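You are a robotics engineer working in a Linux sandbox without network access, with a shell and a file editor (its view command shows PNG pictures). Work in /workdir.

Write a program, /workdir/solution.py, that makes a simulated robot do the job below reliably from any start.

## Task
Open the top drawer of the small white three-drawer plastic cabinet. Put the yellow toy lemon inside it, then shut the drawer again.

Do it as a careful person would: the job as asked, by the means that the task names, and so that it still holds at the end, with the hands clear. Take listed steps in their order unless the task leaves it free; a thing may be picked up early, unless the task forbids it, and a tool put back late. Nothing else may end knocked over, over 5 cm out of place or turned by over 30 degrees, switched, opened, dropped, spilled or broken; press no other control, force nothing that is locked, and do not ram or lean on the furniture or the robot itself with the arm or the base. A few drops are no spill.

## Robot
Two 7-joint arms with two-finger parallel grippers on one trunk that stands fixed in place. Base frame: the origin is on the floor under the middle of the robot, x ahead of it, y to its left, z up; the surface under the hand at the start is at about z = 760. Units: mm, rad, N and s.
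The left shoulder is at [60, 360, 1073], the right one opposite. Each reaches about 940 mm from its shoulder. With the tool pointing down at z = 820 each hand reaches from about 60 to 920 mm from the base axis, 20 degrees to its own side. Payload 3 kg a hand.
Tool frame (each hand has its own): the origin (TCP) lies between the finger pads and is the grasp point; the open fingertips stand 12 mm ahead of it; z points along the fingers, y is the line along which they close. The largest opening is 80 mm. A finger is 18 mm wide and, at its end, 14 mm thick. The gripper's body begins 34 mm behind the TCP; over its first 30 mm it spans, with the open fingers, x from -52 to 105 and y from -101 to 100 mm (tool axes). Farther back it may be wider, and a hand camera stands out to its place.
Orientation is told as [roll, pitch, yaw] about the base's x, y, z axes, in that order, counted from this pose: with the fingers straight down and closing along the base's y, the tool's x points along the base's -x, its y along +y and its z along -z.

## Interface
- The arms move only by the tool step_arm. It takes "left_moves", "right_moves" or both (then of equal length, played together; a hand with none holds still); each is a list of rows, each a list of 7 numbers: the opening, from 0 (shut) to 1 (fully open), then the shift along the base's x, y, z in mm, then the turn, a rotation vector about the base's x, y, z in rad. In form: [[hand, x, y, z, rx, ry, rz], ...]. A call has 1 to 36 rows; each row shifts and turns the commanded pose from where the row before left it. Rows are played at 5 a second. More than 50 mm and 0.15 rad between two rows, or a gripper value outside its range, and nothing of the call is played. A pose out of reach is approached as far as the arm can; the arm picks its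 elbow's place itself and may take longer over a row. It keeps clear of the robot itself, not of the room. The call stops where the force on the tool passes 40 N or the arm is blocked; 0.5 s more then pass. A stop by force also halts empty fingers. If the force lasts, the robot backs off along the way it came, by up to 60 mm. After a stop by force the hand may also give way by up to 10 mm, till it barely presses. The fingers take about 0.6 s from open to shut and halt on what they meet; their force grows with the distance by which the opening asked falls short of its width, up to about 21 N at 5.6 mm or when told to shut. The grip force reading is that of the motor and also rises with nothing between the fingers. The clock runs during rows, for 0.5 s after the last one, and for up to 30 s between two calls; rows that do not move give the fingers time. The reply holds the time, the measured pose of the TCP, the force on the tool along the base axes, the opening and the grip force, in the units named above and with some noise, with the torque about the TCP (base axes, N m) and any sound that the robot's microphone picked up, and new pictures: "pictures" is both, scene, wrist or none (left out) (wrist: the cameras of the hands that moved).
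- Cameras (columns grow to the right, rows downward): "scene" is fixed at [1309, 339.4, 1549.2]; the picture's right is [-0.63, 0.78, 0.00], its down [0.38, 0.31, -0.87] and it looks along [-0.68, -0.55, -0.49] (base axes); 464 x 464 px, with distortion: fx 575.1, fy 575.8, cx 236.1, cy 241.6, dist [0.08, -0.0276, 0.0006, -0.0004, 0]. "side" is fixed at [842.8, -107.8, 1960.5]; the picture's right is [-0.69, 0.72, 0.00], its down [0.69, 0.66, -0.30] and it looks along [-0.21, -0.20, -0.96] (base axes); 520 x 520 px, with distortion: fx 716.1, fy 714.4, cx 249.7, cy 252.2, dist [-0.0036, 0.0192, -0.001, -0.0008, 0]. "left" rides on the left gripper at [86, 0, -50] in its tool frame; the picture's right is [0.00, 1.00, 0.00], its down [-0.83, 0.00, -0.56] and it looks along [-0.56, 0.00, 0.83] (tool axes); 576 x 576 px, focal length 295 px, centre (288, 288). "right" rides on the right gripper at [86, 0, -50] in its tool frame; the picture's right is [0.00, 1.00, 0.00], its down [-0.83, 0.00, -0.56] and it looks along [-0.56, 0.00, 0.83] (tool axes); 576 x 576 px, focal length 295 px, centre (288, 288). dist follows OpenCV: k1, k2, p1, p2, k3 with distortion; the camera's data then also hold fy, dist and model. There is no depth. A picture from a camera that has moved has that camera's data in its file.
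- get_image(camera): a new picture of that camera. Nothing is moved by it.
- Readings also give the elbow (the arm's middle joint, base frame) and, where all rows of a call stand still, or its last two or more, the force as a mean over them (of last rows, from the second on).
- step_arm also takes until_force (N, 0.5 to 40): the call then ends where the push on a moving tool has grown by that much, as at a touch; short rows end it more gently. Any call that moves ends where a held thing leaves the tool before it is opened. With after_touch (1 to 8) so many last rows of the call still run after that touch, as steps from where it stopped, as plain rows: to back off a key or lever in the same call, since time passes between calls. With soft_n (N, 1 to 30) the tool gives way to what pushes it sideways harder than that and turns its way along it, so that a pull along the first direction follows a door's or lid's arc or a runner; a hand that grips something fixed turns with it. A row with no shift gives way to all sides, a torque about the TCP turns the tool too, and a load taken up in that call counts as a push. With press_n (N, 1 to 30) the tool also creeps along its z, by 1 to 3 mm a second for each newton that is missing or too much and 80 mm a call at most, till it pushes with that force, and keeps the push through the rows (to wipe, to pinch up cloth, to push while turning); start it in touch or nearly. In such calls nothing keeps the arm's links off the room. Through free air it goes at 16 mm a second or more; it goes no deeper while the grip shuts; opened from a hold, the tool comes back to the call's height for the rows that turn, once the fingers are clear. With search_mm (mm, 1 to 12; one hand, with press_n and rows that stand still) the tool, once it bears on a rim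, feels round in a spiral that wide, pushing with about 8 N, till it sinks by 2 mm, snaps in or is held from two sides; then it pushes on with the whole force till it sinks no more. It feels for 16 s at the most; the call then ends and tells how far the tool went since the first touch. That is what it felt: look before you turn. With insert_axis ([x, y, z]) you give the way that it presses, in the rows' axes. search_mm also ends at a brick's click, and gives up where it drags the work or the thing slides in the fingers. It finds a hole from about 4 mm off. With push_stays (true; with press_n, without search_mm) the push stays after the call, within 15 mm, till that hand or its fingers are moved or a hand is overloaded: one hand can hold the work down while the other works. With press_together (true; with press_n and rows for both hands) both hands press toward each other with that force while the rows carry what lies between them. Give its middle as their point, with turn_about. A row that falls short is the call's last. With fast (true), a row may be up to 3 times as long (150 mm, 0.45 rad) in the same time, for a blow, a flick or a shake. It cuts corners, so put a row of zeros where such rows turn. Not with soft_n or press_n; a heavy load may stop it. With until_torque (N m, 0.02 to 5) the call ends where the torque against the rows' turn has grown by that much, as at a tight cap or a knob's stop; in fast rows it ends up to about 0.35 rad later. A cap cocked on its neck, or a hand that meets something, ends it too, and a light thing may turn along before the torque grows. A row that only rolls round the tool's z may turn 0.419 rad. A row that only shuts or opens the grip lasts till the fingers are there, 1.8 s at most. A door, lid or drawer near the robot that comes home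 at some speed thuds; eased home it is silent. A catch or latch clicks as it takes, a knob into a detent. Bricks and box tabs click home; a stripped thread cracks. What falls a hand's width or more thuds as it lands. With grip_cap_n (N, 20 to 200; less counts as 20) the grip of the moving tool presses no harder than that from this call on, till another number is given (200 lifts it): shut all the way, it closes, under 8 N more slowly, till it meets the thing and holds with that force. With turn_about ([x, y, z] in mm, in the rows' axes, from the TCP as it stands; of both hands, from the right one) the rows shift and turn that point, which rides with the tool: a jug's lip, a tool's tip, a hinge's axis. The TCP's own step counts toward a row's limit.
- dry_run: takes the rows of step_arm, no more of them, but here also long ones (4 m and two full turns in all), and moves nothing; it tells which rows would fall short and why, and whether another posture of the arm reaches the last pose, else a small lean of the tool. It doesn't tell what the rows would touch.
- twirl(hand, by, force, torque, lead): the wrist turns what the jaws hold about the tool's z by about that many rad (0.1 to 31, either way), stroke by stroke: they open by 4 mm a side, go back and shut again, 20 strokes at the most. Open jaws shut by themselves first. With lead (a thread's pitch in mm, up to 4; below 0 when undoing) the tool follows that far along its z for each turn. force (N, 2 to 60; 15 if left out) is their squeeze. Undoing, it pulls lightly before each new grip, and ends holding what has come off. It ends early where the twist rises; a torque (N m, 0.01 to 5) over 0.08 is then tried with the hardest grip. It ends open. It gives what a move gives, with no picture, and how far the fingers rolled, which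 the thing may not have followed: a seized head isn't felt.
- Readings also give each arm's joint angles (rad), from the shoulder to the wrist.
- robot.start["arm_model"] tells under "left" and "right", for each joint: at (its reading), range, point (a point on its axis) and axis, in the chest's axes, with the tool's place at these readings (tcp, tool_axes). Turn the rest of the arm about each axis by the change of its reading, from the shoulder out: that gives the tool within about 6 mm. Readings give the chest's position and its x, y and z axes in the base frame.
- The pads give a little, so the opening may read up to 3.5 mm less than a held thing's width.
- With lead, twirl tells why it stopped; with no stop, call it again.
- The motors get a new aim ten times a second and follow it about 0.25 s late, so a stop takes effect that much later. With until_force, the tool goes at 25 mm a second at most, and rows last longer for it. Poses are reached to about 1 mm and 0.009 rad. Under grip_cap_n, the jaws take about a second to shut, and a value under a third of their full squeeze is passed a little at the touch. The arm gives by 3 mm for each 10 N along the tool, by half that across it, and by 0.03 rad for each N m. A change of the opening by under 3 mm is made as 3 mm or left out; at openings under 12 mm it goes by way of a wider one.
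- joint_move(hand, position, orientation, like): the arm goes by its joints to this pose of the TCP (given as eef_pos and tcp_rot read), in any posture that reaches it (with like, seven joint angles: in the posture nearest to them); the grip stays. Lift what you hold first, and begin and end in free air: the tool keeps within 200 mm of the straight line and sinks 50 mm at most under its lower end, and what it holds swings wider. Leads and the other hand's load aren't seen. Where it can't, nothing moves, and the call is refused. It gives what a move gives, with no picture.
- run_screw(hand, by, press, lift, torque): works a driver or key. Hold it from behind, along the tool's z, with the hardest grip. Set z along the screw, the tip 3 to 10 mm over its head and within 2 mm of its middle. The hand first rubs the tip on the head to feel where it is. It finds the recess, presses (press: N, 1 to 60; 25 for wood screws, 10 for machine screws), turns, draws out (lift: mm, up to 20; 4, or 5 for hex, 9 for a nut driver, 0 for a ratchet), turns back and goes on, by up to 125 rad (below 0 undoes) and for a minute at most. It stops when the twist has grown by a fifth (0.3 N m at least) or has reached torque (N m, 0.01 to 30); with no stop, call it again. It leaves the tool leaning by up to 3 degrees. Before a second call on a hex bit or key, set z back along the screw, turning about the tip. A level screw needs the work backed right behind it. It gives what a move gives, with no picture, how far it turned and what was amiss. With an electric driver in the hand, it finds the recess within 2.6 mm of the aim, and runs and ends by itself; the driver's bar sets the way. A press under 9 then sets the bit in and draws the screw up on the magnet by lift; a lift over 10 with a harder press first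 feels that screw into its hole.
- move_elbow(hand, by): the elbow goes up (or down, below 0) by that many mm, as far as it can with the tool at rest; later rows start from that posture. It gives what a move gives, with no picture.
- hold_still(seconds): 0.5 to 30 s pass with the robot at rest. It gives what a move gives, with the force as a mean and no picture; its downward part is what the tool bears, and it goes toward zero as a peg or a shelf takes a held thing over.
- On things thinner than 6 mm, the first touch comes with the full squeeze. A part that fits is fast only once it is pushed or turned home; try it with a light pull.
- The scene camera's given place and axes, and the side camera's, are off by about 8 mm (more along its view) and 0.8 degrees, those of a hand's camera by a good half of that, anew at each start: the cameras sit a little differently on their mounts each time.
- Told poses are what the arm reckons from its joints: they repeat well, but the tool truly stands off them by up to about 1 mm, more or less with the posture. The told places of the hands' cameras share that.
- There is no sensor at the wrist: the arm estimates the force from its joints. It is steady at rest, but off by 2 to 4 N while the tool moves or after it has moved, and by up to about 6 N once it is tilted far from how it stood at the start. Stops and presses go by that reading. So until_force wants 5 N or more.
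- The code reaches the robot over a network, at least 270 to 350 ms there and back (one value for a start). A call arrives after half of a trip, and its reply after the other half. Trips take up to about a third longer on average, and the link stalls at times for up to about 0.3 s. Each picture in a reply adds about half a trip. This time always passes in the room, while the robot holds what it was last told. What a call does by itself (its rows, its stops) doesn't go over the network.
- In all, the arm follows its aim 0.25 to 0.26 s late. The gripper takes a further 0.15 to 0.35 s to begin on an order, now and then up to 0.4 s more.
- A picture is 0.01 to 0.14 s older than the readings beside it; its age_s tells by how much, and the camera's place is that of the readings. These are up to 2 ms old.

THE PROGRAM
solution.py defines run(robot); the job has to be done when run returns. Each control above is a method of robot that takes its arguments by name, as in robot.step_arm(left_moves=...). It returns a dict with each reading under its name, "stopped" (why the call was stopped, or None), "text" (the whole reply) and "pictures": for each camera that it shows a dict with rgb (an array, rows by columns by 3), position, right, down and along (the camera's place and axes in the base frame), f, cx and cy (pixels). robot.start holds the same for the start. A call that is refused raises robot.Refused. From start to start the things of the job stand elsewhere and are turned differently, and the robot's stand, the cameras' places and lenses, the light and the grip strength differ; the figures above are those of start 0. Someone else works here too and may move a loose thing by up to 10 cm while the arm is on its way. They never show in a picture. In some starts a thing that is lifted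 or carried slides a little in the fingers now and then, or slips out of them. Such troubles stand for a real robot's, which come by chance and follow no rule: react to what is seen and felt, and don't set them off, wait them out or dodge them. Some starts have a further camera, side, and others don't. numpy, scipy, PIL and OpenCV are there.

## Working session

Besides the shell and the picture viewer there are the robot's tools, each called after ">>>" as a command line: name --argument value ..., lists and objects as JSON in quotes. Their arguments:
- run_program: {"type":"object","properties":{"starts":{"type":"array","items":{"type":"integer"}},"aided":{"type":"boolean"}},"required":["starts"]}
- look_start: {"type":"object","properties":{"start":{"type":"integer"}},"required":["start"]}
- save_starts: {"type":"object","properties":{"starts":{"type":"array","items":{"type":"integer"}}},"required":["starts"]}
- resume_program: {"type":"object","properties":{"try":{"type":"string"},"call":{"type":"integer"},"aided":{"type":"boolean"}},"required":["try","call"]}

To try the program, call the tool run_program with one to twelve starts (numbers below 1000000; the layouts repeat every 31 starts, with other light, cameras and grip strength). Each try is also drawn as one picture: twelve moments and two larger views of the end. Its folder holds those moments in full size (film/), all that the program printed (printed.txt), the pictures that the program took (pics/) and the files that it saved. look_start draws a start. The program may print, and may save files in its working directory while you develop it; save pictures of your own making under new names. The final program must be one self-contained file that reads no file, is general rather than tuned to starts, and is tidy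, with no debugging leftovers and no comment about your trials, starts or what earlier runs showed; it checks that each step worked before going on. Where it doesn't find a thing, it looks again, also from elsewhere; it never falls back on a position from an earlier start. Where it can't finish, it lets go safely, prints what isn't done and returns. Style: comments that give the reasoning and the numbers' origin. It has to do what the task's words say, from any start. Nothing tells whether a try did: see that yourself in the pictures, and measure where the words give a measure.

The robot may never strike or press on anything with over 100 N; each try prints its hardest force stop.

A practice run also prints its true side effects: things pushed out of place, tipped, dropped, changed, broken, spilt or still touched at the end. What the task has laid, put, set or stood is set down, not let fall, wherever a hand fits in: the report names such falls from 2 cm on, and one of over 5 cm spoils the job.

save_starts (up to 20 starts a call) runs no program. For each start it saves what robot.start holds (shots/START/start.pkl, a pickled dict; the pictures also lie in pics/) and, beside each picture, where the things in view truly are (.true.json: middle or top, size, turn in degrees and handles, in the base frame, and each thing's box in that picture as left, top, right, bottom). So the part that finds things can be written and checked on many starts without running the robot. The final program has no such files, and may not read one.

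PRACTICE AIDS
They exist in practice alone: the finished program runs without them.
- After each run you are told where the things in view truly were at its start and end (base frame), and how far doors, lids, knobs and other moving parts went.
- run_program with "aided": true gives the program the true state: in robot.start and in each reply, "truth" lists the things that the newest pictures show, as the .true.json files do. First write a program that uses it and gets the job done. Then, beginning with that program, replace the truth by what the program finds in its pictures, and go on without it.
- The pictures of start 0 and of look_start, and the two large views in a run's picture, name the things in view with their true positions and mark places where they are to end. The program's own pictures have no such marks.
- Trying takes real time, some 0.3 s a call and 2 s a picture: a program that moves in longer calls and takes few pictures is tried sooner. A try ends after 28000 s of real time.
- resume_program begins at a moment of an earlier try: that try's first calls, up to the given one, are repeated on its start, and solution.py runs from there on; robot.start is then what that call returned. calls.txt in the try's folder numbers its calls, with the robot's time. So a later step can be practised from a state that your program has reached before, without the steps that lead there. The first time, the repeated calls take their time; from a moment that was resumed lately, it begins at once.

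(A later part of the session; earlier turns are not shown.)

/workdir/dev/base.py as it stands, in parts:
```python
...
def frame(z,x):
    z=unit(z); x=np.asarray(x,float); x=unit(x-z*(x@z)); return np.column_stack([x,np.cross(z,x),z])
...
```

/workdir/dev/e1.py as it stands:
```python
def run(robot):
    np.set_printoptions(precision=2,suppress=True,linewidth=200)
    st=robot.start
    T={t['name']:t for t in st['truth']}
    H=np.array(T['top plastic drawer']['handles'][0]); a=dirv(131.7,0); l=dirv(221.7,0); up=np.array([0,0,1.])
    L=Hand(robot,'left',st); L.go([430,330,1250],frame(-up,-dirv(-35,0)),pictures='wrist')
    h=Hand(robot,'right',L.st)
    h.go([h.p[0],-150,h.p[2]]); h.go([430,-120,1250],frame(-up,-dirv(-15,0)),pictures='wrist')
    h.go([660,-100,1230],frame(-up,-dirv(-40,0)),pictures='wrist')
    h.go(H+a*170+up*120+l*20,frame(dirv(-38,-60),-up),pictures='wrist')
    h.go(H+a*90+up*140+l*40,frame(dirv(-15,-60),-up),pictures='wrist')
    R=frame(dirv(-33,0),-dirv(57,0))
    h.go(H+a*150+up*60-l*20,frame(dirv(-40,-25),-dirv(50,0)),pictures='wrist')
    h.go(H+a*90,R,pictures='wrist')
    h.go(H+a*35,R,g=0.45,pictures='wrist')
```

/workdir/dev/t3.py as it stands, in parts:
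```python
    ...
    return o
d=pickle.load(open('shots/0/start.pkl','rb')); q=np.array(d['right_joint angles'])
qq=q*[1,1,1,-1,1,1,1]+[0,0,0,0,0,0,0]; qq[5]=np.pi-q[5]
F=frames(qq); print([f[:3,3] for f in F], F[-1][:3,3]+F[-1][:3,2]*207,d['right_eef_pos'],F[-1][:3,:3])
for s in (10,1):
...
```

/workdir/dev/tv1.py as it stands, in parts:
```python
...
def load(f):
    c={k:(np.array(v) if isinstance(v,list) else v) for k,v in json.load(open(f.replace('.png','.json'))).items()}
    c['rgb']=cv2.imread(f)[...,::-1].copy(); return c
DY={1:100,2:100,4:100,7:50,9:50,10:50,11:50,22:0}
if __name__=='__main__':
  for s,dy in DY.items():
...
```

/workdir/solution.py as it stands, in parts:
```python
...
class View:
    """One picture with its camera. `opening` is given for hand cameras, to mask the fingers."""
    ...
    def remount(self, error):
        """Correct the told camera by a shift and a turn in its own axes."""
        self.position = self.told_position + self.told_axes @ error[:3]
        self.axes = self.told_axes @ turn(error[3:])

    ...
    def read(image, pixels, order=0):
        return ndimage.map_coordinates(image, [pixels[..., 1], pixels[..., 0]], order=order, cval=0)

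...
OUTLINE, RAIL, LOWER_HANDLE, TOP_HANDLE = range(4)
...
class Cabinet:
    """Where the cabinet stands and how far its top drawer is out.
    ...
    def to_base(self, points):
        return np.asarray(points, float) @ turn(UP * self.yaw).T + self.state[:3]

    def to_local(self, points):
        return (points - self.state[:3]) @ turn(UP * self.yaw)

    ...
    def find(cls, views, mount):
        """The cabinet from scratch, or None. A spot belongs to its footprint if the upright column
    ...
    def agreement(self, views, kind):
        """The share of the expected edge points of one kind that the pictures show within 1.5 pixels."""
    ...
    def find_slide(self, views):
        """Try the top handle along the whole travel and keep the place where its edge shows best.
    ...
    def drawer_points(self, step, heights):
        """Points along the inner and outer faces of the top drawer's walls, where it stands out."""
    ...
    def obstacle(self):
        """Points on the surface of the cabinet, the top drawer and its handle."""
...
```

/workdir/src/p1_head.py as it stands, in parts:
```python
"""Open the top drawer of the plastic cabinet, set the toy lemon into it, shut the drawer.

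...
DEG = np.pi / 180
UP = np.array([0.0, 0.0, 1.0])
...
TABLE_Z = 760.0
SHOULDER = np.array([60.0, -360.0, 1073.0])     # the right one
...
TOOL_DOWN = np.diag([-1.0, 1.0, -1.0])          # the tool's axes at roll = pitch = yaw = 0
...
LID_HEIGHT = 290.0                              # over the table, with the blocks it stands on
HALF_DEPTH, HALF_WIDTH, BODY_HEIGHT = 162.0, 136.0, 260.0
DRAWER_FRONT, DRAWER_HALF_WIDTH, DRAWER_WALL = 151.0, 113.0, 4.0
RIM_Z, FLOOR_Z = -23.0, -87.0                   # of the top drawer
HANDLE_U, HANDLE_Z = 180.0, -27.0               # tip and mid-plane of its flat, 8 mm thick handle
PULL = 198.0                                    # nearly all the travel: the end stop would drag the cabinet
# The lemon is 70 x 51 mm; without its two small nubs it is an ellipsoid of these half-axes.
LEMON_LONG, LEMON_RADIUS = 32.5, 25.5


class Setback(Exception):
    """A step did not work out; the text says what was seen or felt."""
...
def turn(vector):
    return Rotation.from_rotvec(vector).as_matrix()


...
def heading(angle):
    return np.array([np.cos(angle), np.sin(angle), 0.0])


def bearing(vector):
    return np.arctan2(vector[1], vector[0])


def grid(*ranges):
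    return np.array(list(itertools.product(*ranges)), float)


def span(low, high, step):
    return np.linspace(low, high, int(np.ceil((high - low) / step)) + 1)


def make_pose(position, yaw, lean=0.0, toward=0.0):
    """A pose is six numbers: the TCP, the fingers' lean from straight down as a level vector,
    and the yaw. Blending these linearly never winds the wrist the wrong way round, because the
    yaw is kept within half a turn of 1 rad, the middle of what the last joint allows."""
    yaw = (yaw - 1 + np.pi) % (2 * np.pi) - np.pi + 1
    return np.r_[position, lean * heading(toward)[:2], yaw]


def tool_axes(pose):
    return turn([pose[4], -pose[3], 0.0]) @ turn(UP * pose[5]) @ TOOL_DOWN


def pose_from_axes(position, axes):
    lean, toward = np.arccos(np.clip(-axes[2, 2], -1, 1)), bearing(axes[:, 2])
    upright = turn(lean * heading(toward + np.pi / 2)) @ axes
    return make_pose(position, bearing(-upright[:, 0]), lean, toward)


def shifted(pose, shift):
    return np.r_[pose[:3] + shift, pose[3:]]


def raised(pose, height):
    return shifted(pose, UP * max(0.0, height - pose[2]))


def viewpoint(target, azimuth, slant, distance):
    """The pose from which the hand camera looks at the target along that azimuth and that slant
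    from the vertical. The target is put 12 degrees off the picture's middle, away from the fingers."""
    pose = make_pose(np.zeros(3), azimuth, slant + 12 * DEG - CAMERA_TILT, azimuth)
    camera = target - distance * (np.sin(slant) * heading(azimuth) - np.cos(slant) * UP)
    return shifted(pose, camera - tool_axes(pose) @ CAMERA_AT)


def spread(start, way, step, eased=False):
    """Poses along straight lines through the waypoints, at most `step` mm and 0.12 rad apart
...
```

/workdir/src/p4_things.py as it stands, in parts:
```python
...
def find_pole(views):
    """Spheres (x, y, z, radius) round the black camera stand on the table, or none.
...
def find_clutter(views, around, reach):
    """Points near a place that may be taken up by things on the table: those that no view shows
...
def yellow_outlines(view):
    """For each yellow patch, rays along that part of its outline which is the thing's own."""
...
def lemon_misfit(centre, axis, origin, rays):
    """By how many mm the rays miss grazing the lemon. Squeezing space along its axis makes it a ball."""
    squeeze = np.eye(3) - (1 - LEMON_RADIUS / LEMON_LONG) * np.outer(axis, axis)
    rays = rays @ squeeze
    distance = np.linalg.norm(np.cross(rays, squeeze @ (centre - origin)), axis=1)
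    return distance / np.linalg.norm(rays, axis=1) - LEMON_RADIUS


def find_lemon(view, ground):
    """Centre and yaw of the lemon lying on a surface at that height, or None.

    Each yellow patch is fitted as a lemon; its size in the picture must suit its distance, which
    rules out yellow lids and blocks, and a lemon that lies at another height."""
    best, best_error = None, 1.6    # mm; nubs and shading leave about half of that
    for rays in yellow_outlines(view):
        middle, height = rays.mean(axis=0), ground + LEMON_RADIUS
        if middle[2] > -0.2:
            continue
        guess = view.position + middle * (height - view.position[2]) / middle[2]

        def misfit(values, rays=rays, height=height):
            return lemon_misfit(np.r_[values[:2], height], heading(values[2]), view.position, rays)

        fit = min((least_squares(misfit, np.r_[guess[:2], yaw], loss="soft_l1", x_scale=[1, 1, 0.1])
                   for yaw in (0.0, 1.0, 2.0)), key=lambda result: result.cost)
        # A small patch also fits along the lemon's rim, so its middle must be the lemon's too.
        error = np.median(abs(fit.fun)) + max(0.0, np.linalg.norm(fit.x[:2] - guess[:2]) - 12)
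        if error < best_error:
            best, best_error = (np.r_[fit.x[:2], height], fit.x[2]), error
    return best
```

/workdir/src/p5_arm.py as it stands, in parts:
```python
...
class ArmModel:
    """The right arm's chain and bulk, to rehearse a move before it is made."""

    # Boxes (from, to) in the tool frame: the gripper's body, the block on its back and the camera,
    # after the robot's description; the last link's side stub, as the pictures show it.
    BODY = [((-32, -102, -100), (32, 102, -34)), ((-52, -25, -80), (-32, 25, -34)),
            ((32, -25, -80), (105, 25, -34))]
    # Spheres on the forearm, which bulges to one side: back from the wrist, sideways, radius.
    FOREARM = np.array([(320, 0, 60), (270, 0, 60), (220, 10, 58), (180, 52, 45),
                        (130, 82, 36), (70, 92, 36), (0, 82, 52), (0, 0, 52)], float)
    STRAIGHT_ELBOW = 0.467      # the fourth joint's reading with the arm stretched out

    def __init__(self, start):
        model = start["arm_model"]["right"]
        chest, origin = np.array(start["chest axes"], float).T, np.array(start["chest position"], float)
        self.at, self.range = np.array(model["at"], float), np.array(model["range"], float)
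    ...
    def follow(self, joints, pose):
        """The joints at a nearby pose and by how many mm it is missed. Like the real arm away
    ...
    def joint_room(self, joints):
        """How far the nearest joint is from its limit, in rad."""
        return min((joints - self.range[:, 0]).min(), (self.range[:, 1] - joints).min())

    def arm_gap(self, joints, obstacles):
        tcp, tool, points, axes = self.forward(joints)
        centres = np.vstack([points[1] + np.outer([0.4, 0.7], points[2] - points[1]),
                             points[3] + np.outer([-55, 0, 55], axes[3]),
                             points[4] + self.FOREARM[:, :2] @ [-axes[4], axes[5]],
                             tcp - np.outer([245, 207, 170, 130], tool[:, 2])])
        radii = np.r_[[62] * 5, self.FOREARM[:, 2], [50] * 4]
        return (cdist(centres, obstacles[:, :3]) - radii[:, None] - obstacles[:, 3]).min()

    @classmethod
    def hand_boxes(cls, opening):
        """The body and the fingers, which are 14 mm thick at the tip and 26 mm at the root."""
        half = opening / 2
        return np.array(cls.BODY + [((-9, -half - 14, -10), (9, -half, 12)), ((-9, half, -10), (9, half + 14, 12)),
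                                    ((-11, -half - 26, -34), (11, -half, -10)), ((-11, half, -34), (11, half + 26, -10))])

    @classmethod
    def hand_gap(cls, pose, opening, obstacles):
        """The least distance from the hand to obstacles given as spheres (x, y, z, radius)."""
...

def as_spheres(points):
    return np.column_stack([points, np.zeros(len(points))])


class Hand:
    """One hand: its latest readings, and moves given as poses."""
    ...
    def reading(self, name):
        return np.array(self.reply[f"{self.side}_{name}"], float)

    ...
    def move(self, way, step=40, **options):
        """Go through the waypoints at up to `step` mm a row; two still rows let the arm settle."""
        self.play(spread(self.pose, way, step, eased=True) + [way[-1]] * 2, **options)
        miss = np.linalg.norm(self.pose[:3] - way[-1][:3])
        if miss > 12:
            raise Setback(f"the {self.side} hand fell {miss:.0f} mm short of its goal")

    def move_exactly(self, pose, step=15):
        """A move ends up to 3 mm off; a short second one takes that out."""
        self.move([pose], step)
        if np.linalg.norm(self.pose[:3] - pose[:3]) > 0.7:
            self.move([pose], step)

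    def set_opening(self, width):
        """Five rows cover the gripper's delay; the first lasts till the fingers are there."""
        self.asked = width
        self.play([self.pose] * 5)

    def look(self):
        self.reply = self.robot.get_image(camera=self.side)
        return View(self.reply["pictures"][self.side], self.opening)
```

```bash
cd /workdir/src && python3 - <<'E'
s=open('p5_arm.py').read()
s=s.replace('''        self.reply = self.robot.get_image(camera=self.side)
        return View(self.reply["pictures"][self.side], self.opening)
''','''        return View(self.robot.get_image(camera=self.side)["pictures"][self.side], self.opening)
''')
a=s.index('    # Boxes (from, to) in the tool frame'); b=s.index('    # Spheres on the forearm')
s=s[:a]+s[b:]
a=s.index('    @classmethod\n    def hand_boxes'); b=s.index('def as_spheres')
s=s[:a].rstrip()+'''


def stretch(pose):
    """About how far the wrist is from the shoulder; the arm is straight at 719 mm. The wrist lies
    207 mm behind the TCP and 88 mm to the side that the forearm comes from."""
    axis = tool_axes(pose)[:, 2]
    line = pose[:3] - 207 * axis - SHOULDER
    return np.hypot(line @ axis, np.linalg.norm(np.cross(line, axis)) - 88)


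def hand_boxes(opening, loaded=False):
    """The hand as boxes (from, to) in the tool frame, after the robot's description: its body, the
    block on its back, the camera, the fingers (which thicken toward the root) and the lemon."""
    half = opening / 2
    boxes = [((-32, -102, -100), (32, 102, -34)), ((-52, -25, -80), (-32, 25, -34)),
             ((32, -25, -80), (105, 25, -34)),
             ((-9, half, -10), (9, half + 14, 12)), ((-9, -half - 14, -10), (9, -half, 12)),
             ((-11, half, -34), (11, half + 26, -10)), ((-11, -half - 26, -34), (11, -half, -10))]
    return np.array(boxes + [((-38, -26, -25), (38, 26, 32))] * loaded, float)


def hand_gap(pose, boxes, obstacles):
    """The least distance from the hand to spheres (x, y, z, radius), counted up to 60 mm."""
    local = (obstacles[:, :3] - pose[:3]) @ tool_axes(pose)
    near = np.linalg.norm(local, axis=1) - obstacles[:, 3] < 210
    beyond = np.maximum(boxes[:, 0, None] - local[near], local[near] - boxes[:, 1, None])
    distance = np.linalg.norm(np.maximum(beyond, 0), axis=2) + np.minimum(beyond.max(axis=2), 0)
    return (distance - obstacles[near, 3]).min(initial=60.0)


def hand_height(pose, boxes):
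    """How far the hand's lowest corner is over the table."""
    return pose[2] + (boxes * tool_axes(pose)[2]).min(axis=1).sum(axis=1).min() - TABLE_Z


'''+s[b:]
open('p5_arm.py','w').write(s)
s=open('p4_things.py').read()
s=s.replace('''    best, best_error = None, 1.6    # mm; nubs and shading leave about half of that
''','''    best, best_error = None, 1.0
''').replace('''        # A small patch also fits along the lemon's rim, so its middle must be the lemon's too.
        error = np.median(abs(fit.fun)) + max(0.0, np.linalg.norm(fit.x[:2] - guess[:2]) - 12)
        if error < best_error:''','''        # Allowed are 1 mm for the lemon's true shape and 0.6 pixels. A small patch also fits along
        # the lemon's rim, so the patch's middle must be near the lemon's as well.
        error = np.median(abs(fit.fun)) / (1 + 0.6 * np.linalg.norm(guess - view.position) / view.focal[0])
        if error < best_error and np.linalg.norm(fit.x[:2] - guess[:2]) < 15:''')
s=s.rstrip()+'''


def held_lemon(view, pose):
    """Centre and axis of the lemon between the fingers, in the tool frame. It can slide along
    the pads and swing about the line between them; without a good fit it is taken as gripped."""
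    axes = tool_axes(pose)

    def unpack(values):
        return np.array([values[0], 0.0, values[1]]), np.array([np.cos(values[2]), 0.0, np.sin(values[2])])

    best, best_error = np.array([0.0, GRIP_ABOVE_CENTRE, 0.0]), 2.0
    for rays in yellow_outlines(view):
        def misfit(values, rays=rays):
            centre, axis = unpack(values)
            return np.r_[lemon_misfit(pose[:3] + axes @ centre, axes @ axis, view.position, rays), 2 * values[2]]

        fit = least_squares(misfit, [0.0, GRIP_ABOVE_CENTRE, 0.0], loss="soft_l1", x_scale=[1, 1, 0.1])
        error = np.median(abs(fit.fun))
        if error < best_error and np.linalg.norm(fit.x[:2]) < 30:   # farther out it could not be held
            best, best_error = fit.x, error
    return unpack(best)


'''
open('p4_things.py','w').write(s)
s=open('p1_head.py').read()
s=s.replace('''LEMON_LONG, LEMON_RADIUS = 32.5, 25.5
''','''LEMON_LONG, LEMON_RADIUS = 32.5, 25.5
GRIP_ABOVE_CENTRE = 3.0     # still well on the pads, and it keeps the hand higher in the shallow drawer
''')
s=s.replace('''def raised(''','''def backed(pose, distance):
    return shifted(pose, -distance * tool_axes(pose)[:, 2])


def raised(''')
open('p1_head.py','w').write(s)
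E
cat > p6_job.py <<'E'
# ---------------------------------------------------------------------------------- the job

# High over the table, where nothing stands: one pose that looks at its near part and others that
# look at its far part from different sides.
HOME = make_pose([430, -120, 1250], -15 * DEG)
LOOKOUTS = [make_pose(position, azimuth * DEG, 25 * DEG, azimuth * DEG) for position, azimuth in
            (([600, -190, 1280], -10), ([680, -30, 1260], -40), ([560, -60, 1330], -25), ([620, -120, 1300], 15))]
LEFT_ASIDE = make_pose([400, 400, 1250], -35 * DEG)

HANDLE_OPENING = 36.0       # 14 mm to spare over and under the handle, clear of the next drawer
LEMON_OPENING = 72.0        # 10 mm to spare on each side
RELEASE_OPENING = 63.0      # 6 mm on each side; wider, the fingers need more of the drawer
HOVER = 130.0               # over the lemon: the fingers are then above all the small things


class OutOfReach(Setback):
    """The lemon is seen, but the arm cannot get at it."""


class Job:
    def __init__(self, robot):
        self.robot = robot
        self.left, self.hand = Hand(robot, "left"), Hand(robot, "right")
        self.arm = ArmModel(robot.start)
        self.pole = np.zeros((0, 4))
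        self.cabinet = None
        self.cabinet_views = []     # those taken since the cabinet was last touched
        self.calibrated = False     # once it is touched, its height and the camera's mount stay fixed
        self.table_views = []       # the latest looks at the lemon's surroundings
        self.lemon_hint = None      # where the lemon was last seen or lost

    # ---- moving and looking

    @property
    def holds_lemon(self):
        """The pads give, so the 51 mm lemon reads a few mm less; empty fingers shut right up."""
        return self.hand.asked == 0 and 40 < self.hand.opening < 72

    def obstacles(self):
        # The table's front edge stands in for the cabinet while that is not yet found.
        points = [SHOULDER * [0, 0, 0]] if self.cabinet is None else self.cabinet.obstacle()
        return np.vstack([self.pole, as_spheres(points)])

    def rehearse(self, way, obstacles, boxes):
        """The cost of a way: 1 for each 25 mm, and steeply more the nearer than 40 mm it comes to
        anything. A joint's room counts as 200 mm a rad. Infinite if it can't be done."""
        joints, cost = self.hand.joints, 0.0
        for pose in spread(self.hand.pose, way, 25):
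            joints, miss = self.arm.follow(joints, pose)
            room = min(self.arm.arm_gap(joints, obstacles), hand_gap(pose, boxes, obstacles),
                       200 * self.arm.joint_room(joints))
            if room < 2 or miss > 3:
                return np.inf
            cost += 1 + (max(0.0, 40 - room) / 8) ** 3
        return cost

    def plan_route(self, goal, then=()):
        """The cost and the waypoints of the best of a few routes to a pose in free air: straight,
        rising first or sinking last, over the cabinet, or by way of the free middle of the table.
        `then` are the poses that are to follow; they must be possible in the posture arrived in."""
        here, obstacles = self.hand.pose, self.obstacles()
        boxes = hand_boxes(self.hand.opening, self.holds_lemon)
        level = max(here[2], goal[2])
        over = max(level, TABLE_Z + LID_HEIGHT + 90)
        middle = np.r_[HOME[0] + 80, HOME[1:2], over, (here[3:] + goal[3:]) / 2]
        routes = [[], [raised(here, level), raised(goal, level)], [raised(here, over), raised(goal, over)],
                  [np.r_[middle[:2], here[2:]], np.r_[middle[:2], goal[2:]]],
                  [raised(here, over), middle, raised(goal, over)]]
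        best = (np.inf, None)
        for route in routes:
            way = [pose for before, pose in zip([here] + route, route)
                   if min(np.linalg.norm(pose - before), np.linalg.norm(pose - goal)) > 1e-6] + [goal]
            cost = self.rehearse(way + list(then), obstacles, boxes)
            if cost < best[0]:
                best = (cost, way)
        return best

    def travel(self, goals):
        """Go to the first of these poses that can be reached; says whether there was one."""
        for goal in goals:
            way = self.plan_route(goal)[1]
            if way is not None:
                self.hand.move(way)
                return True
        return False

    def back_off(self):
        """Leave a tight place, straight up or back along the fingers, whichever has more room."""
        here, obstacles = self.hand.pose, self.obstacles()
        boxes = hand_boxes(self.hand.opening)
        if hand_gap(here, boxes, obstacles) > 30 and hand_height(here, boxes) > 110:
            return
        self.hand.move([max((shifted(here, 100 * UP), backed(here, 100)), key=lambda goal: sum(
            min(20.0, hand_gap(pose, boxes, obstacles)) for pose in spread(here, [goal], 10)))], step=15)

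    def look(self):
        view = self.hand.look()
        if self.cabinet is not None:
            view.remount(self.cabinet.mount)
        return view

    # ---- finding the cabinet

    def survey(self):
        """Clear the view, then find the camera stand and the cabinet, and note where the lemon is."""
        views = [View(self.robot.start["pictures"]["right"], self.hand.opening)]
        self.left.move([LEFT_ASIDE])
        left_view = self.left.look()
        # Nothing is known of the room yet: the hand first draws in sideways toward the robot's middle.
        inward = self.hand.pose
        inward[1] = max(inward[1], HOME[1])
        self.hand.move([inward, HOME])
        views.append(self.look())
        self.pole = find_pole(views + [left_view])
        self.find_cabinet(views)
        self.pole = find_pole(views + [left_view])
        for view in views:
            lemon = find_lemon(view, TABLE_Z)
            if lemon is not None:
                self.lemon_hint = lemon[0]

    def find_cabinet(self, views):
        """Add views from the lookouts till the cabinet is found."""
        mount = np.zeros(6) if self.cabinet is None else self.cabinet.mount
        for number, pose in enumerate(LOOKOUTS):
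            if self.travel([pose]):
                views.append(self.look())
            if number > 0:
                cabinet = Cabinet.find(views, mount)
                if cabinet is not None:
                    self.cabinet, self.cabinet_views, self.calibrated = cabinet, list(views), False
                    return
        raise Setback("the cabinet was not found")

    def refit(self, views, reaches):
        """Fit the cabinet with these new views; says whether they show it where the fit puts it."""
        self.cabinet_views += views
        free = Cabinet.STAND_AND_SLIDE if self.calibrated else Cabinet.EVERYTHING
        self.cabinet.fit(self.cabinet_views, free, reaches)
        return self.cabinet.agreement(views, OUTLINE) > 0.6

    def inspect(self):
        """Measure the cabinet and the drawer's slide from two sides above its front; returns the views."""
        for attempt in range(2):
            cabinet, views = self.cabinet, []
            # With the drawer out, the camera aims inside it and stands farther off.
            target = cabinet.to_base([HANDLE_U + 0.7 * cabinet.slide, 0, HANDLE_Z])
            for angle in (15, 45):
                if self.travel(viewpoint(target, cabinet.yaw + np.pi + (angle + aside) * DEG, slant * DEG,
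                                         280 + 0.2 * cabinet.slide)
                               for aside in (0, 10, 20) for slant in (42, 50)):
                    views.append(self.look())
            if views:
                before = cabinet.state.copy()
                free = Cabinet.STAND if self.calibrated else Cabinet.EVERYTHING
                cabinet.fit(self.cabinet_views + views, free, (20, 12, 8, 5), [OUTLINE])
                cabinet.find_slide(views)
                if self.refit(views, (5, 3, 3)) and cabinet.agreement(views, TOP_HANDLE) > 0.5:
                    return views
                cabinet.state = before
            if attempt == 0:
                self.find_cabinet([])
                self.cabinet.state[4] = cabinet.slide
        raise Setback("the cabinet and its top handle could not be measured")

    # ---- the drawer

    def handle_pose(self, slide):
        """Level fingers, one over and one under the handle. The TCP is 3 mm inside the handle's
        tip, which leaves the fingertips 3 mm short of the lid. The hand comes in up to 15 degrees
        from the shoulder's side, to save reach."""
        position = self.cabinet.to_base([HANDLE_U - 3 + slide, 0, HANDLE_Z])
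        inward = self.cabinet.yaw + np.pi
        aslant = (bearing(position - SHOULDER) - inward + np.pi) % (2 * np.pi) - np.pi
        toward = inward + np.clip(aslant, -15 * DEG, 15 * DEG)
        return make_pose(position, toward + np.pi / 2, np.pi / 2, toward)

    def pinch_and_slide(self, goal):
        cabinet, hand = self.cabinet, self.hand
        hand.set_opening(HANDLE_OPENING)
        way = self.plan_route(self.handle_pose(cabinet.slide + 90), [self.handle_pose(cabinet.slide + 35)])[1]
        if way is None:
            raise Setback("there is no clear way to the handle")
        hand.move(way)
        for distance in (35, 0):
            if not self.refit([self.look()], (8, 5, 3)):
                raise Setback("the cabinet is not where it was measured")
            hand.move_exactly(self.handle_pose(cabinet.slide + distance))
        self.cabinet_views, self.calibrated = [], True
        hand.set_opening(0)
        if not 3 < hand.opening < 11:
            raise Setback(f"the fingers shut to {hand.opening:.0f} mm, not on the 8 mm handle")
        # Eased at both ends and at most 40 mm/s. Shutting goes 2 mm past home, which the arm's
        # give and the pads take up.
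        end = shifted(hand.pose, cabinet.out * (goal - cabinet.slide - (2 if goal == 0 else 0)))
        try:
            hand.move([end], step=8)
        finally:
            cabinet.state[4] = np.clip(cabinet.to_local(hand.pose[:3])[0] - HANDLE_U + 3, 0, 210)
        hand.set_opening(HANDLE_OPENING)
        hand.move([shifted(hand.pose, 60 * cabinet.out)], step=15)

    def slide_drawer(self, goal):
        """Bring the top drawer to that slide and see that it is there."""
        for _ in range(4):
            try:
                self.pinch_and_slide(goal)
            except Setback as setback:
                print(f"Moving the drawer: {setback}.")
                self.hand.set_opening(HANDLE_OPENING)
                self.back_off()
            self.inspect()
            print(f"The top drawer is {self.cabinet.slide:.1f} mm out.")
            # The slide is measured to about 1 mm. Open, it only has to leave room for the hand.
            if abs(self.cabinet.slide - goal) < (2.5 if goal == 0 else 12):
                return
        raise Setback("the drawer did not go where it should")

    # ---- the lemon

    def lemon_hints(self):
        """Places worth a look: the last known one, what the other cameras see, then the whole table."""
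        if self.lemon_hint is not None:
            yield self.lemon_hint
        for name in self.robot.start["pictures"]:
            if name != "right":
                picture = self.robot.get_image(camera=name)["pictures"][name]
                lemon = find_lemon(View(picture, self.left.opening if name == "left" else None), TABLE_Z)
                if lemon is not None:
                    yield lemon[0]
        yield self.cabinet.to_base([DRAWER_FRONT + 100, 0, -LID_HEIGHT])    # under the open drawer
        for x, y in ((550, -200), (700, -420), (350, -100), (550, 150), (850, 150)):
            yield np.array([x, y, TABLE_Z])

    def search_lemon(self):
        """The lemon on the table, seen at rest from two sides by the right hand's camera."""
        for hint in self.lemon_hints():
            self.table_views, last = [], None
            for angle in (-15, 25, -35, 5):
                azimuth = bearing(hint - SHOULDER)
                # What lies near the cabinet may be under the drawer and shows only from low down.
                hidden = abs(self.cabinet.to_local(hint)[:2] - [250, 0]).max() < 170
                if not self.travel(viewpoint(hint, azimuth + (angle + aside) * DEG, slant * DEG, distance)
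                                   for slant, distance in (((55, 400), (62, 480)) if hidden else ((25, 380), (35, 450)))
                                   for aside in (0, -25, 25, -50)):
                    continue
                self.table_views.append(self.look())
                lemon = find_lemon(self.table_views[-1], TABLE_Z)
                if lemon is None:
                    if last is None and len(self.table_views) > 1:
                        break
                    continue
                if last is not None and np.linalg.norm(lemon[0] - last[0]) < 12:
                    return lemon
                last = lemon
                self.lemon_hint = hint = lemon[0]
        raise Setback("the lemon was not found on the table")

    def plan_grasp(self, centre, yaw):
        """A grip across the lemon's waist and the way to the pose over it. Upright and square to
        the lemon is best; the hand turns or leans only to keep off the things round it."""
        obstacles, boxes = self.obstacles(), hand_boxes(LEMON_OPENING)
        clutter = as_spheres(find_clutter(self.table_views, centre, 170))
        options = []
        for side, askew in grid((0, np.pi), np.array([0, -12, 12, -24, 24]) * DEG):
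            for lean, toward in [(0, 0), *grid(np.array([10, 20, 30, 42]) * DEG, np.arange(12) * 30 * DEG)]:
                grasp = backed(make_pose(centre, yaw + side + askew, lean, yaw + askew + toward), GRIP_ABOVE_CENTRE)
                if hand_height(grasp, boxes) < 6 or hand_gap(grasp, boxes, obstacles) < 10 or stretch(grasp) > 710:
                    continue
                gap = min(hand_gap(backed(grasp, height), boxes, clutter) for height in (0, 20))
                tilt = abs(tool_axes(grasp)[2, 1])      # of the line between the pads
                options.append((0.8 * (max(0.0, 14 - gap)) ** 2 + 40 * lean + 100 * tilt + 400 * askew ** 2, grasp))
        best = (np.inf, None, None)
        for cost, grasp in sorted(options, key=lambda option: option[0]):
            if cost + 30 > best[0]:
                break
            route_cost, way = self.plan_route(backed(grasp, HOVER), [grasp])
            if cost + route_cost < best[0]:
                best = (cost + route_cost, grasp, way)
        if best[1] is None:
            raise OutOfReach("there is no clear way to the lemon")
        return best[1:]

    def pick_lemon(self):
        hand = self.hand
        hand.set_opening(LEMON_OPENING)
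        centre, yaw = self.search_lemon()
        grasp, way = self.plan_grasp(centre, yaw)
        hand.move(way)
        # Someone may move it meanwhile, so it is measured again on the way down; at 55 mm the
        # fingertips are still 20 mm over it.
        for height in (55, 0):
            lemon = find_lemon(self.look(), TABLE_Z)
            if lemon is not None:
                self.lemon_hint = lemon[0]
            if lemon is None or np.linalg.norm(lemon[0] - centre) > 12 or abs(np.sin(lemon[1] - yaw)) > 0.4:
                raise Setback("the lemon is no longer where it was")
            # Readings are up to 6 N off in motion, so a touch is taken as 10 N.
            hand.move([backed(shifted(grasp, lemon[0] - centre), height)], step=15, until_force=10)
        hand.set_opening(0)
        if not self.holds_lemon:
            raise Setback(f"the fingers shut to {hand.opening:.0f} mm, not on the lemon")
        hand.move([backed(hand.pose, HOVER)], step=15)

    def resting_pose(self, spot, yaw, lean, toward, held):
        """The hand's pose at which the held lemon just touches a surface at that spot."""
        pose = make_pose(spot, yaw, lean, toward)
        centre, axis = (tool_axes(pose) @ vector for vector in held)
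        depth = np.sqrt(LEMON_RADIUS ** 2 + (LEMON_LONG ** 2 - LEMON_RADIUS ** 2) * axis[2] ** 2)
        return shifted(pose, UP * depth - centre)

    def plan_placing(self, held):
        """Where and how to set the lemon into the drawer, and the way to the pose over that.

        With the lemon on the drawer's floor the hand's body is about level with the rim, and the
        drawer is at the end of the arm's reach. So spot, yaw and lean are searched for the pose
        that leaves the least gap under the lemon while the hand keeps 4 mm from the drawer."""
        cabinet, boxes = self.cabinet, hand_boxes(RELEASE_OPENING)
        lid_edge = cabinet.to_base(grid([HALF_DEPTH], span(-HALF_WIDTH, HALF_WIDTH, 5), (-14, -7, 0)))
        walls = as_spheres(np.vstack([cabinet.drawer_points(4, [RIM_Z, RIM_Z - 15, RIM_Z - 35]), lid_edge]))
        options = []
        # 50 mm from a wall's outside leave the lemon 11 mm of room whichever way it points.
        for back, v, lean in grid(span(50, 110, 15), span(-63, 63, 14), np.array([0, 4, 8, 12, 17]) * DEG):
            spot = cabinet.to_base([DRAWER_FRONT + cabinet.slide - back, v, FLOOR_Z])
            for yaw in cabinet.yaw + np.arange(24) * 15 * DEG:
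                setting = (spot, yaw, lean, bearing(spot - SHOULDER))
                pose = self.resting_pose(*setting, held)
                if stretch(pose) > 700:
                    continue
                for gap in range(1, 17, 2):     # under the lemon; 1 mm is the least, so as not to press
                    if hand_gap(shifted(pose, UP * gap), boxes, walls) > 4:
                        cost = gap + 12 * lean + 0.7 * abs(pose[5] - self.hand.pose[5]) + max(0, stretch(pose) - 680) / 10
                        options.append((cost, gap, setting))
                        break
        for _, gap, setting in sorted(options, key=lambda option: option[0])[:60]:
            pose = shifted(self.resting_pose(*setting, held), UP * gap)
            # Over the drawer the lemon is 35 mm above the rim; more lean there makes up for the reach.
            over = shifted(pose, UP * (RIM_Z - FLOOR_Z + 35))
            over[3:5] += 6 * DEG * heading(setting[3])[:2]
            way = self.plan_route(over, [shifted(pose, UP * 45)])[1]
            if way is not None:
                return setting, gap, way
        raise Setback("there is no clear way into the drawer")

    def carry(self, way):
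        try:
            self.hand.move(way, step=25)
        finally:
            self.lemon_hint = np.r_[self.hand.pose[:2], TABLE_Z]    # where it falls if it slips out
        if not self.holds_lemon:
            raise Setback("the lemon has slipped out")

    def place_lemon(self):
        hand = self.hand
        held = held_lemon(self.look(), hand.pose)
        setting, gap, way = self.plan_placing(held)
        self.carry(way)
        # It may have slid in the fingers: then the hand stops that much higher. It goes down by
        # position, since even a light press on the open drawer would tip the cabinet.
        pose = shifted(self.resting_pose(*setting, held), UP * gap)
        pose = raised(pose, self.resting_pose(*setting, held_lemon(self.look(), hand.pose))[2] + 1)
        self.cabinet_views = []
        hand.move([shifted(pose, UP * 45)], step=15)
        hand.move([pose], step=8)
        hand.set_opening(RELEASE_OPENING)
        hand.move([shifted(pose, UP * 45), way[-1]], step=15)

    def lemon_in_drawer(self):
        views = self.inspect()
        for view in views:
            lemon = find_lemon(view, self.cabinet.state[2] + FLOOR_Z)
            if lemon is not None:
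                u, v, _ = self.cabinet.to_local(lemon[0])
                if 0 < u < DRAWER_FRONT + self.cabinet.slide and abs(v) < DRAWER_HALF_WIDTH:
                    return True
        return False

    def put_on_table(self):
        """Set the held lemon down on the barest spot in easy reach before the shoulder."""
        hand = self.hand
        self.travel([HOME])
        middle = np.r_[HOME[0] + 80, HOME[1] - 80, TABLE_Z]
        things = np.vstack([self.obstacles(), as_spheres(find_clutter([self.look()], middle, 260))])
        boxes, held = hand_boxes(LEMON_OPENING, True), held_lemon(self.look(), hand.pose)
        poses = [self.resting_pose(middle + offset, 0.0, 0.0, 0.0, held)
                 for offset in grid((0, -50, 50, -100), (0, 50, -50, 100, -100), [1])]
        for pose in sorted(poses, key=lambda pose: -hand_gap(pose, boxes, things)):
            way = self.plan_route(backed(pose, HOVER), [pose])[1]
            if way is not None:
                self.carry(way)
                pose = self.resting_pose(np.r_[pose[:2], TABLE_Z + 1], 0.0, 0.0, 0.0, held_lemon(self.look(), hand.pose))
                hand.move([pose], step=12)
                hand.set_opening(LEMON_OPENING)
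                hand.move([way[-1]], step=15)
                return
        raise Setback("there is no free spot for the lemon")

    def fetch_from_under_drawer(self):
        """The open drawer is in the way: shut it, lay the lemon in the open, and pull it out again."""
        self.slide_drawer(0)
        try:
            self.pick_lemon()
            self.put_on_table()
        except OutOfReach:
            raise
        except Setback as setback:
            print(f"Moving the lemon into the open: {setback}.")
            self.let_go()
        self.slide_drawer(PULL)

    def stow_lemon(self):
        for _ in range(8):
            try:
                if not self.holds_lemon:
                    self.pick_lemon()
                self.place_lemon()
            except OutOfReach as setback:
                print(f"Fetching the lemon: {setback}.")
                self.fetch_from_under_drawer()
                continue
            except Setback as setback:
                print(f"Fetching the lemon: {setback}.")
                self.hand.set_opening(self.hand.asked)      # takes new readings
                if not self.holds_lemon:
                    self.hand.set_opening(RELEASE_OPENING if self.over_drawer() else LEMON_OPENING)
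                self.back_off()
            if not self.holds_lemon and self.over_drawer() and self.lemon_in_drawer():
                print("The lemon lies in the drawer.")
                return
        raise Setback("the lemon is not in the drawer after eight attempts")

    def over_drawer(self):
        """Whether a lemon that leaves the hand here could end in the drawer."""
        u, v, z = self.cabinet.to_local(self.hand.pose[:3])
        return z > FLOOR_Z and u < DRAWER_FRONT + self.cabinet.slide + 60 and abs(v) < DRAWER_HALF_WIDTH + 60

    # ---- the end

    def let_go(self):
        """Free the hand without dropping or dragging anything."""
        if self.holds_lemon:
            self.back_off()
            self.put_on_table()
        elif self.hand.asked == 0:
            self.hand.set_opening(HANDLE_OPENING)
        self.back_off()


def run(robot):
    job = Job(robot)
    steps = [("find the cabinet", lambda: (job.survey(), job.inspect())),
             ("open the top drawer", lambda: job.slide_drawer(PULL)),
             ("put the lemon into it", job.stow_lemon),
             ("shut the drawer", lambda: job.slide_drawer(0))]
    for number, (_, step) in enumerate(steps):
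        try:
            step()
        except (Setback, robot.Refused) as reason:
            print(f"Giving up: {reason}. Not done: {', '.join(name for name, _ in steps[number:])}.")
            break
    else:
        print("Done: the lemon is in the top drawer and the drawer is shut.")
    try:
        job.let_go()
        job.travel([HOME])
    except (Setback, robot.Refused) as reason:
        print(f"The hand could not be drawn back: {reason}.")
E
cat > ../dev/dbg.py <<'E'


# ======== development hooks
import time as _t
np.set_printoptions(precision=1,suppress=True,linewidth=220)
_last={}
def _truth(name):
    for t in _last.get('truth',[]):
        if t['name']==name: return t
def _wrap(cls,name,after):
    f=getattr(cls,name)
    def g(self,*a,**k):
        t=_t.process_time(); r=f(self,*a,**k); after(self,r,_t.process_time()-t,a); return r
    setattr(cls,name,g)
def _cab(j,r,t,a):
    c=j.cabinet; V=a[0]
    print('  fit',c.state[:3],'%.2f'%(c.yaw/DEG),'s%.1f'%c.slide,c.mount[:3],[round(float(c.agreement(V,k)),2) for k in range(4)])
_wrap(Job,'refit',_cab)
_wrap(Job,'survey',lambda j,r,t,a:print('  survey',j.cabinet.state[:3],'pole',j.pole[:1,:2],'lemon',j.lemon_hint,'%.1fs'%t))
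_wrap(Job,'plan_grasp',lambda j,r,t,a:print('  grasp',r[0][:3],r[0][3:]/DEG,len(r[1]),'%.1fs'%t))
_wrap(Job,'plan_placing',lambda j,r,t,a:print('  place',j.cabinet.to_local(r[0][0]),np.array(r[0][1:])/DEG,'gap',r[1],len(r[2]),'%.1fs'%t))
_wrap(Hand,'set_opening',lambda h,r,t,a:print('  t%.0f grip'%h.reply['time_s'],a[0],h.opening,h.pose[:3],h.reading('contact_force')))
_hl=held_lemon
def held_lemon(v,p):
    r=_hl(v,p); print('  held',r[0],'%.0f'%(np.arcsin(r[1][2])/DEG)); return r
_fl=find_lemon
def find_lemon(v,g):
    r=_fl(v,g); print('  lemon',None if r is None else (r[0],round(r[1]/DEG%180)),end=';'); return r
E
cat > ../dev/build.sh <<'E'
#!/bin/bash
cd /workdir; cat src/p[1-6]*.py "$@" > solution.py; python3 -c "import solution"
E
chmod +x ../dev/build.sh; ../dev/build.sh dev/dbg.py
cat > ../dev/sim.py <<'E'
"""kinematic stand-in for planner tests"""
import sys,json,glob,pickle,time
import numpy as np,cv2
np.set_printoptions(precision=2,suppress=True,linewidth=200)
exec(''.join(open(f).read() for f in sorted(glob.glob('/workdir/src/p[1-6]*.py'))))
def truth(s):
    T={}
    for f in glob.glob(f'/workdir/shots/{s}/pics/*.true.json'):
        for t in json.load(open(f))['things']: T[t['name']]=t
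    return T
class Fake:
    class Refused(Exception): pass
    def __init__(s,n):
        s.start=pickle.load(open(f'/workdir/shots/{n}/start.pkl','rb')); s.arm=ArmModel(s.start); s.st=dict(s.start); s.log=[]; s.hold=0; s.rows=0
    def step_arm(s,right_moves=None,left_moves=None,**k):
        if right_moves is None: return s.st
        p=np.array(s.st['right_eef_pos']); R=Rotation.from_euler('xyz',s.st['right_tcp_rot']).as_matrix()@TOOL_DOWN; q=np.array(s.st['right_joint angles'])
        assert len(right_moves)<=36
        for r in right_moves:
            assert np.linalg.norm(r[1:4])<50 and np.linalg.norm(r[4:])<0.15,r
            p=p+r[1:4]; R=turn(r[4:])@R; pose=pose_from_axes(p,R); q,m=s.arm.follow(q,pose); s.log.append((pose,q,m)); s.rows+=1
        s.st=dict(s.st,**{'right_eef_pos':p,'right_tcp_rot':Rotation.from_matrix(R@TOOL_DOWN).as_euler('xyz'),'right_joint angles':q,'right_opening':max(r[0]*80,s.hold)})
        return s.st
def setup(n):
    T=truth(n); dy=T['top plastic drawer']['centre'][1]+384
    r=Fake(n); j=Job(r); j.dy=dy
    j.pole=np.vstack([grid([430],[-548+dy],760+span(0,440,10),[20]),grid([430],[-548+dy],760+span(450,500,25),[65])])
    j.cabinet=Cabinet(np.r_[1054,-386+dy,1050,132*DEG,np.zeros(7)])
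    return r,j,T
def report(r,j,tag):
    O=j.obstacles(); B=hand_boxes(j.hand.opening)
    if not r.log: return
    print('  %-8s rows %3d arm %.0f hand %.0f joint %.2f miss %.1f'%(tag,len(r.log),min(j.arm.arm_gap(q,O) for p,q,m in r.log),min(hand_gap(p,B,O) for p,q,m in r.log),min(j.arm.joint_room(q) for p,q,m in r.log),max(m for p,q,m in r.log)),j.hand.joints); r.log.clear()
if __name__=='__main__':
    for n in range(40):
        r,j,T=setup(n); O=j.obstacles(); g0=j.arm.arm_gap(j.hand.joints,O),hand_gap(j.hand.pose,hand_boxes(80),O)
        p=j.hand.pose; print(n,j.dy,p[:3],'%.0f %.0f'%g0,end=''); p[1]=HOME[1]; j.hand.move([p,HOME]); report(r,j,'home')
E
cd ../dev && python3 sim.py | cut -c1-170
```

```text
0 0.0 [ 378.9 -365.3 1158.9] 77 18  home     rows  17 arm 83 hand 24 joint 0.51 miss 2.2 [ 0.06 -0.4   0.41  1.99  0.16  1.52  0.69]
1 100.0 [ 525.8 -371.2 1160.6] 11 -13  home     rows  18 arm 15 hand -7 joint 0.87 miss 1.7 [ 0.17 -0.39  0.32  1.99  0.12  1.52  0.73]
2 100.0 [ 547.  -280.2 1252.2] 124 46  home     rows  14 arm 129 hand 51 joint 1.04 miss 2.1 [ 0.2  -0.38  0.3   1.99  0.11  1.52  0.73]
3 50.0 [ 445.  -357.3 1157.2] 29 -26  home     rows  16 arm 35 hand -20 joint 0.65 miss 1.8 [ 0.17 -0.39  0.32  1.99  0.12  1.52  0.73]
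4 100.0 [ 374.2 -309.1 1243.3] 73 -18  home     rows  14 arm 78 hand -12 joint 0.74 miss 1.8 [ 0.01 -0.41  0.45  1.99  0.17  1.53  0.68]
5 50.0 [ 553.7 -393.7 1220.6] 70 17  home     rows  18 arm 74 hand 22 joint 1.04 miss 2.1 [ 0.2  -0.38  0.3   1.99  0.11  1.52  0.74]
6 0.0 [ 383.9 -354.8 1188.3] 93 27  home     rows  16 arm 98 hand 33 joint 0.59 miss 1.9 [ 0.08 -0.4   0.4   1.99  0.15  1.52  0.7 ]
7 50.0 [ 444.3 -346.7 1171.2] 43 -16  home     rows  15 arm 49 hand -9 joint 0.68 miss 2.0 [ 0.15 -0.39  0.34  1.99  0.13  1.52  0.72]
8 50.0 [ 442.  -287.3 1199.5] 107 44  home     rows  13 arm 115 hand 52 joint 0.77 miss 1.8 [ 0.14 -0.39  0.35  1.99  0.13  1.52  0.72]
9 50.0 [ 367.1 -317.3 1194.3] 87 20  home     rows  14 arm 94 hand 27 joint 0.59 miss 2.1 [ 0.01 -0.41  0.45  1.99  0.17  1.53  0.68]
10 50.0 [ 527.3 -441.1 1254.4] 53 -22  home     rows  19 arm 54 hand -19 joint 1.04 miss 2.0 [ 0.15 -0.39  0.34  1.99  0.13  1.52  0.72]
11 50.0 [ 436.4 -313.1 1179.5] 76 18  home     rows  14 arm 84 hand 25 joint 0.69 miss 1.8 [ 0.1  -0.4   0.37  1.99  0.14  1.52  0.71]
12 100.0 [ 383.6 -296.8 1184.8] 52 -14  home     rows  13 arm 60 hand -5 joint 0.60 miss 2.2 [ 0.09 -0.4   0.38  1.99  0.15  1.52  0.7 ]
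13 50.0 [ 521.8 -335.7 1179.8] 78 20  home     rows  16 arm 83 hand 25 joint 0.91 miss 1.5 [ 0.18 -0.39  0.32  1.99  0.12  1.52  0.73]
14 50.0 [ 432.6 -299.3 1182.2] 90 32  home     rows  14 arm 97 hand 39 joint 0.70 miss 1.6 [ 0.13 -0.39  0.36  1.99  0.14  1.52  0.71]
15 100.0 [ 549.2 -330.  1179.7] 56 24  home     rows  17 arm 59 hand 25 joint 1.00 miss 1.4 [ 0.19 -0.39  0.31  1.99  0.11  1.52  0.73]
16 50.0 [ 523.  -403.9 1244.1] 60 -2  home     rows  18 arm 62 hand -2 joint 1.04 miss 1.7 [ 0.17 -0.39  0.32  1.99  0.12  1.52  0.73]
17 100.0 [ 523.5 -278.9 1232.9] 104 26  home     rows  13 arm 110 hand 32 joint 1.04 miss 1.7 [ 0.21 -0.38  0.29  1.99  0.11  1.52  0.74]
18 50.0 [ 421.8 -321.2 1252.5] 101 14  home     rows  14 arm 107 hand 22 joint 0.86 miss 1.9 [ 0.03 -0.41  0.43  1.99  0.17  1.53  0.68]
19 50.0 [ 413.  -305.3 1256.8] 117 31  home     rows  14 arm 122 hand 37 joint 0.86 miss 1.6 [ 0.07 -0.4   0.4   1.99  0.15  1.52  0.7 ]
20 50.0 [ 544.2 -426.8 1256. ] 70 -9  home     rows  20 arm 71 hand -5 joint 1.04 miss 2.1 [ 0.17 -0.39  0.33  1.99  0.12  1.52  0.73]
21 100.0 [ 533.4 -373.  1181.6] 23 -15  home     rows  17 arm 26 hand -9 joint 0.95 miss 1.6 [ 0.18 -0.39  0.32  1.99  0.12  1.52  0.73]
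22 0.0 [ 543.1 -400.9 1209.4] 87 28  home     rows  19 arm 90 hand 30 joint 1.04 miss 1.7 [ 0.16 -0.39  0.33  1.99  0.12  1.52  0.72]
23 50.0 [ 474.8 -338.1 1192.9] 63 -6  home     rows  15 arm 69 hand 1 joint 0.82 miss 1.7 [ 0.15 -0.39  0.34  1.99  0.13  1.52  0.72]
24 0.0 [ 502.5 -398.2 1168.5] 56 -2  home     rows  18 arm 61 hand 2 joint 0.83 miss 1.8 [ 0.13 -0.39  0.35  1.99  0.13  1.52  0.72]
25 50.0 [ 379.1 -303.3 1215.2] 104 30  home     rows  14 arm 110 hand 36 joint 0.67 miss 1.7 [ 0.05 -0.41  0.42  1.99  0.16  1.53  0.69]
26 50.0 [ 520.  -360.1 1196.3] 62 3  home     rows  17 arm 67 hand 6 joint 0.95 miss 1.5 [ 0.19 -0.39  0.31  1.99  0.11  1.52  0.73]
27 100.0 [ 488.7 -266.9 1223.5] 97 18  home     rows  12 arm 106 hand 28 joint 0.97 miss 1.6 [ 0.17 -0.39  0.32  1.99  0.12  1.52  0.73]
28 100.0 [ 566.2 -362.1 1228.5] 74 3  home     rows  18 arm 77 hand 9 joint 1.04 miss 1.8 [ 0.24 -0.38  0.27  1.99  0.1   1.52  0.75]
29 50.0 [ 462.1 -338.7 1202.6] 63 -8  home     rows  15 arm 69 hand -1 joint 0.81 miss 1.7 [ 0.12 -0.39  0.37  1.99  0.14  1.52  0.71]
30 0.0 [ 477.1 -409.5 1224.7] 60 -25  home     rows  18 arm 63 hand -21 joint 0.91 miss 1.6 [ 0.11 -0.39  0.37  1.99  0.14  1.52  0.71]
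31 0.0 [ 443.7 -315.6 1201.3] 129 60  home     rows  14 arm 136 hand 60 joint 0.77 miss 1.8 [ 0.08 -0.4   0.4   1.99  0.15  1.52  0.7 ]
32 100.0 [ 498.  -282.8 1252.3] 102 12  home     rows  13 arm 108 hand 19 joint 1.04 miss 1.5 [ 0.21 -0.38  0.29  1.99  0.11  1.52  0.74]
33 100.0 [ 570.3 -360.9 1228.5] 77 6  home     rows  18 arm 80 hand 12 joint 1.03 miss 1.9 [ 0.25 -0.38  0.26  1.99  0.1   1.52  0.75]
34 50.0 [ 483.5 -312.6 1251.3] 113 25  home     rows  14 arm 119 hand 32 joint 1.01 miss 1.6 [ 0.13 -0.39  0.36  1.99  0.13  1.52  0.71]
35 100.0 [ 370.8 -313.1 1242.7] 70 -19  home     rows  14 arm 76 hand -14 joint 0.73 miss 1.9 [ 0.06 -0.4   0.41  1.99  0.16  1.52  0.69]
36 50.0 [ 361.1 -323.8 1209.2] 88 16  home     rows  15 arm 94 hand 22 joint 0.61 miss 1.8 [-0.02 -0.42  0.47  1.99  0.19  1.53  0.67]
37 0.0 [ 454.  -348.8 1199. ] 97 32  home     rows  15 arm 104 hand 39 joint 0.78 miss 1.9 [ 0.17 -0.39  0.32  1.99  0.12  1.52  0.73]
38 50.0 [ 463.4 -338.8 1229.2] 76 -8  home     rows  15 arm 81 hand -1 joint 0.89 miss 1.7 [ 0.15 -0.39  0.34  1.99  0.13  1.52  0.72]
39 50.0 [ 508.4 -342.7 1200. ] 73 6  home     rows  15 arm 78 hand 11 joint 0.92 miss 1.7 [ 0.21 -0.38  0.3   1.99  0.11  1.52  0.74]
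```

```bash
cd /workdir/dev && cat > sim2.py <<'E'
import sim; from sim import *
def stub(r,j,T,lem):
    G=vars(sim)
    j.look=lambda: None
    G['find_clutter']=lambda v,c,reach: np.zeros((0,3))
    G['held_lemon']=lambda v,p:(np.array([0,0,3.]),np.array([1.,0,0]))
    G['find_lemon']=lambda v,g:(np.r_[lem[:2],785.5],lem[2])
    j.cabinet.fit=lambda *a,**k:None; j.cabinet.find_slide=lambda v:None; j.cabinet.agreement=lambda *a:1
    j.lemon_hint=np.r_[lem[:2],785.5]
def prep(n,lem,verbose=True):
    r,j,T=setup(n); stub(r,j,T,lem); rep=(lambda t:report(r,j,t)) if verbose else (lambda t:r.log.clear())
    p=j.hand.pose; p[1]=HOME[1]; j.hand.move([p,HOME]); r.log.clear()
    for p in LOOKOUTS[:2]: assert j.travel([p])
    rep('look'); j.inspect(); rep('inspect'); r.hold=6.6
    j.pinch_and_slide(PULL); rep('open'); j.inspect(); rep('inspect'); r.hold=49
    return r,j,rep
if __name__=='__main__':
  for n in (0,29,4):
    l=truth(n)['toy lemon']; lem=np.r_[l['centre'][:2],l['yaw']*DEG]; t=time.time()
    print(n,lem); r,j,rep=prep(n,lem)
    j.pick_lemon(); rep('pick'); print('   ',j.hand.pose,time.time()-t)
    s,gap,way=j.plan_placing((np.array([0,0,3.]),np.array([1.,0,0]))); print('   ',j.cabinet.to_local(s[0]),np.array(s[1:])/DEG,gap,len(way),time.time()-t)
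    j.place_lemon(); rep('place'); j.inspect(); rep('inspect'); r.hold=6.6; j.pinch_and_slide(0); rep('shut'); j.inspect(); rep('inspect'); j.travel([HOME]); rep('home'); print(r.rows/5,time.time()-t)
E
python3 sim2.py
```

```text
0 [ 572.   -366.     -0.38]Traceback (most recent call last):
  File "/workdir/dev/sim2.py", line 20, in <module>
    print(n,lem); r,j,rep=prep(n,lem)
                          ~~~~^^^^^^^
  File "/workdir/dev/sim2.py", line 13, in prep
    for p in LOOKOUTS[:2]: assert j.travel([p])
                                  ~~~~~~~~^^^^^
AssertionError
```

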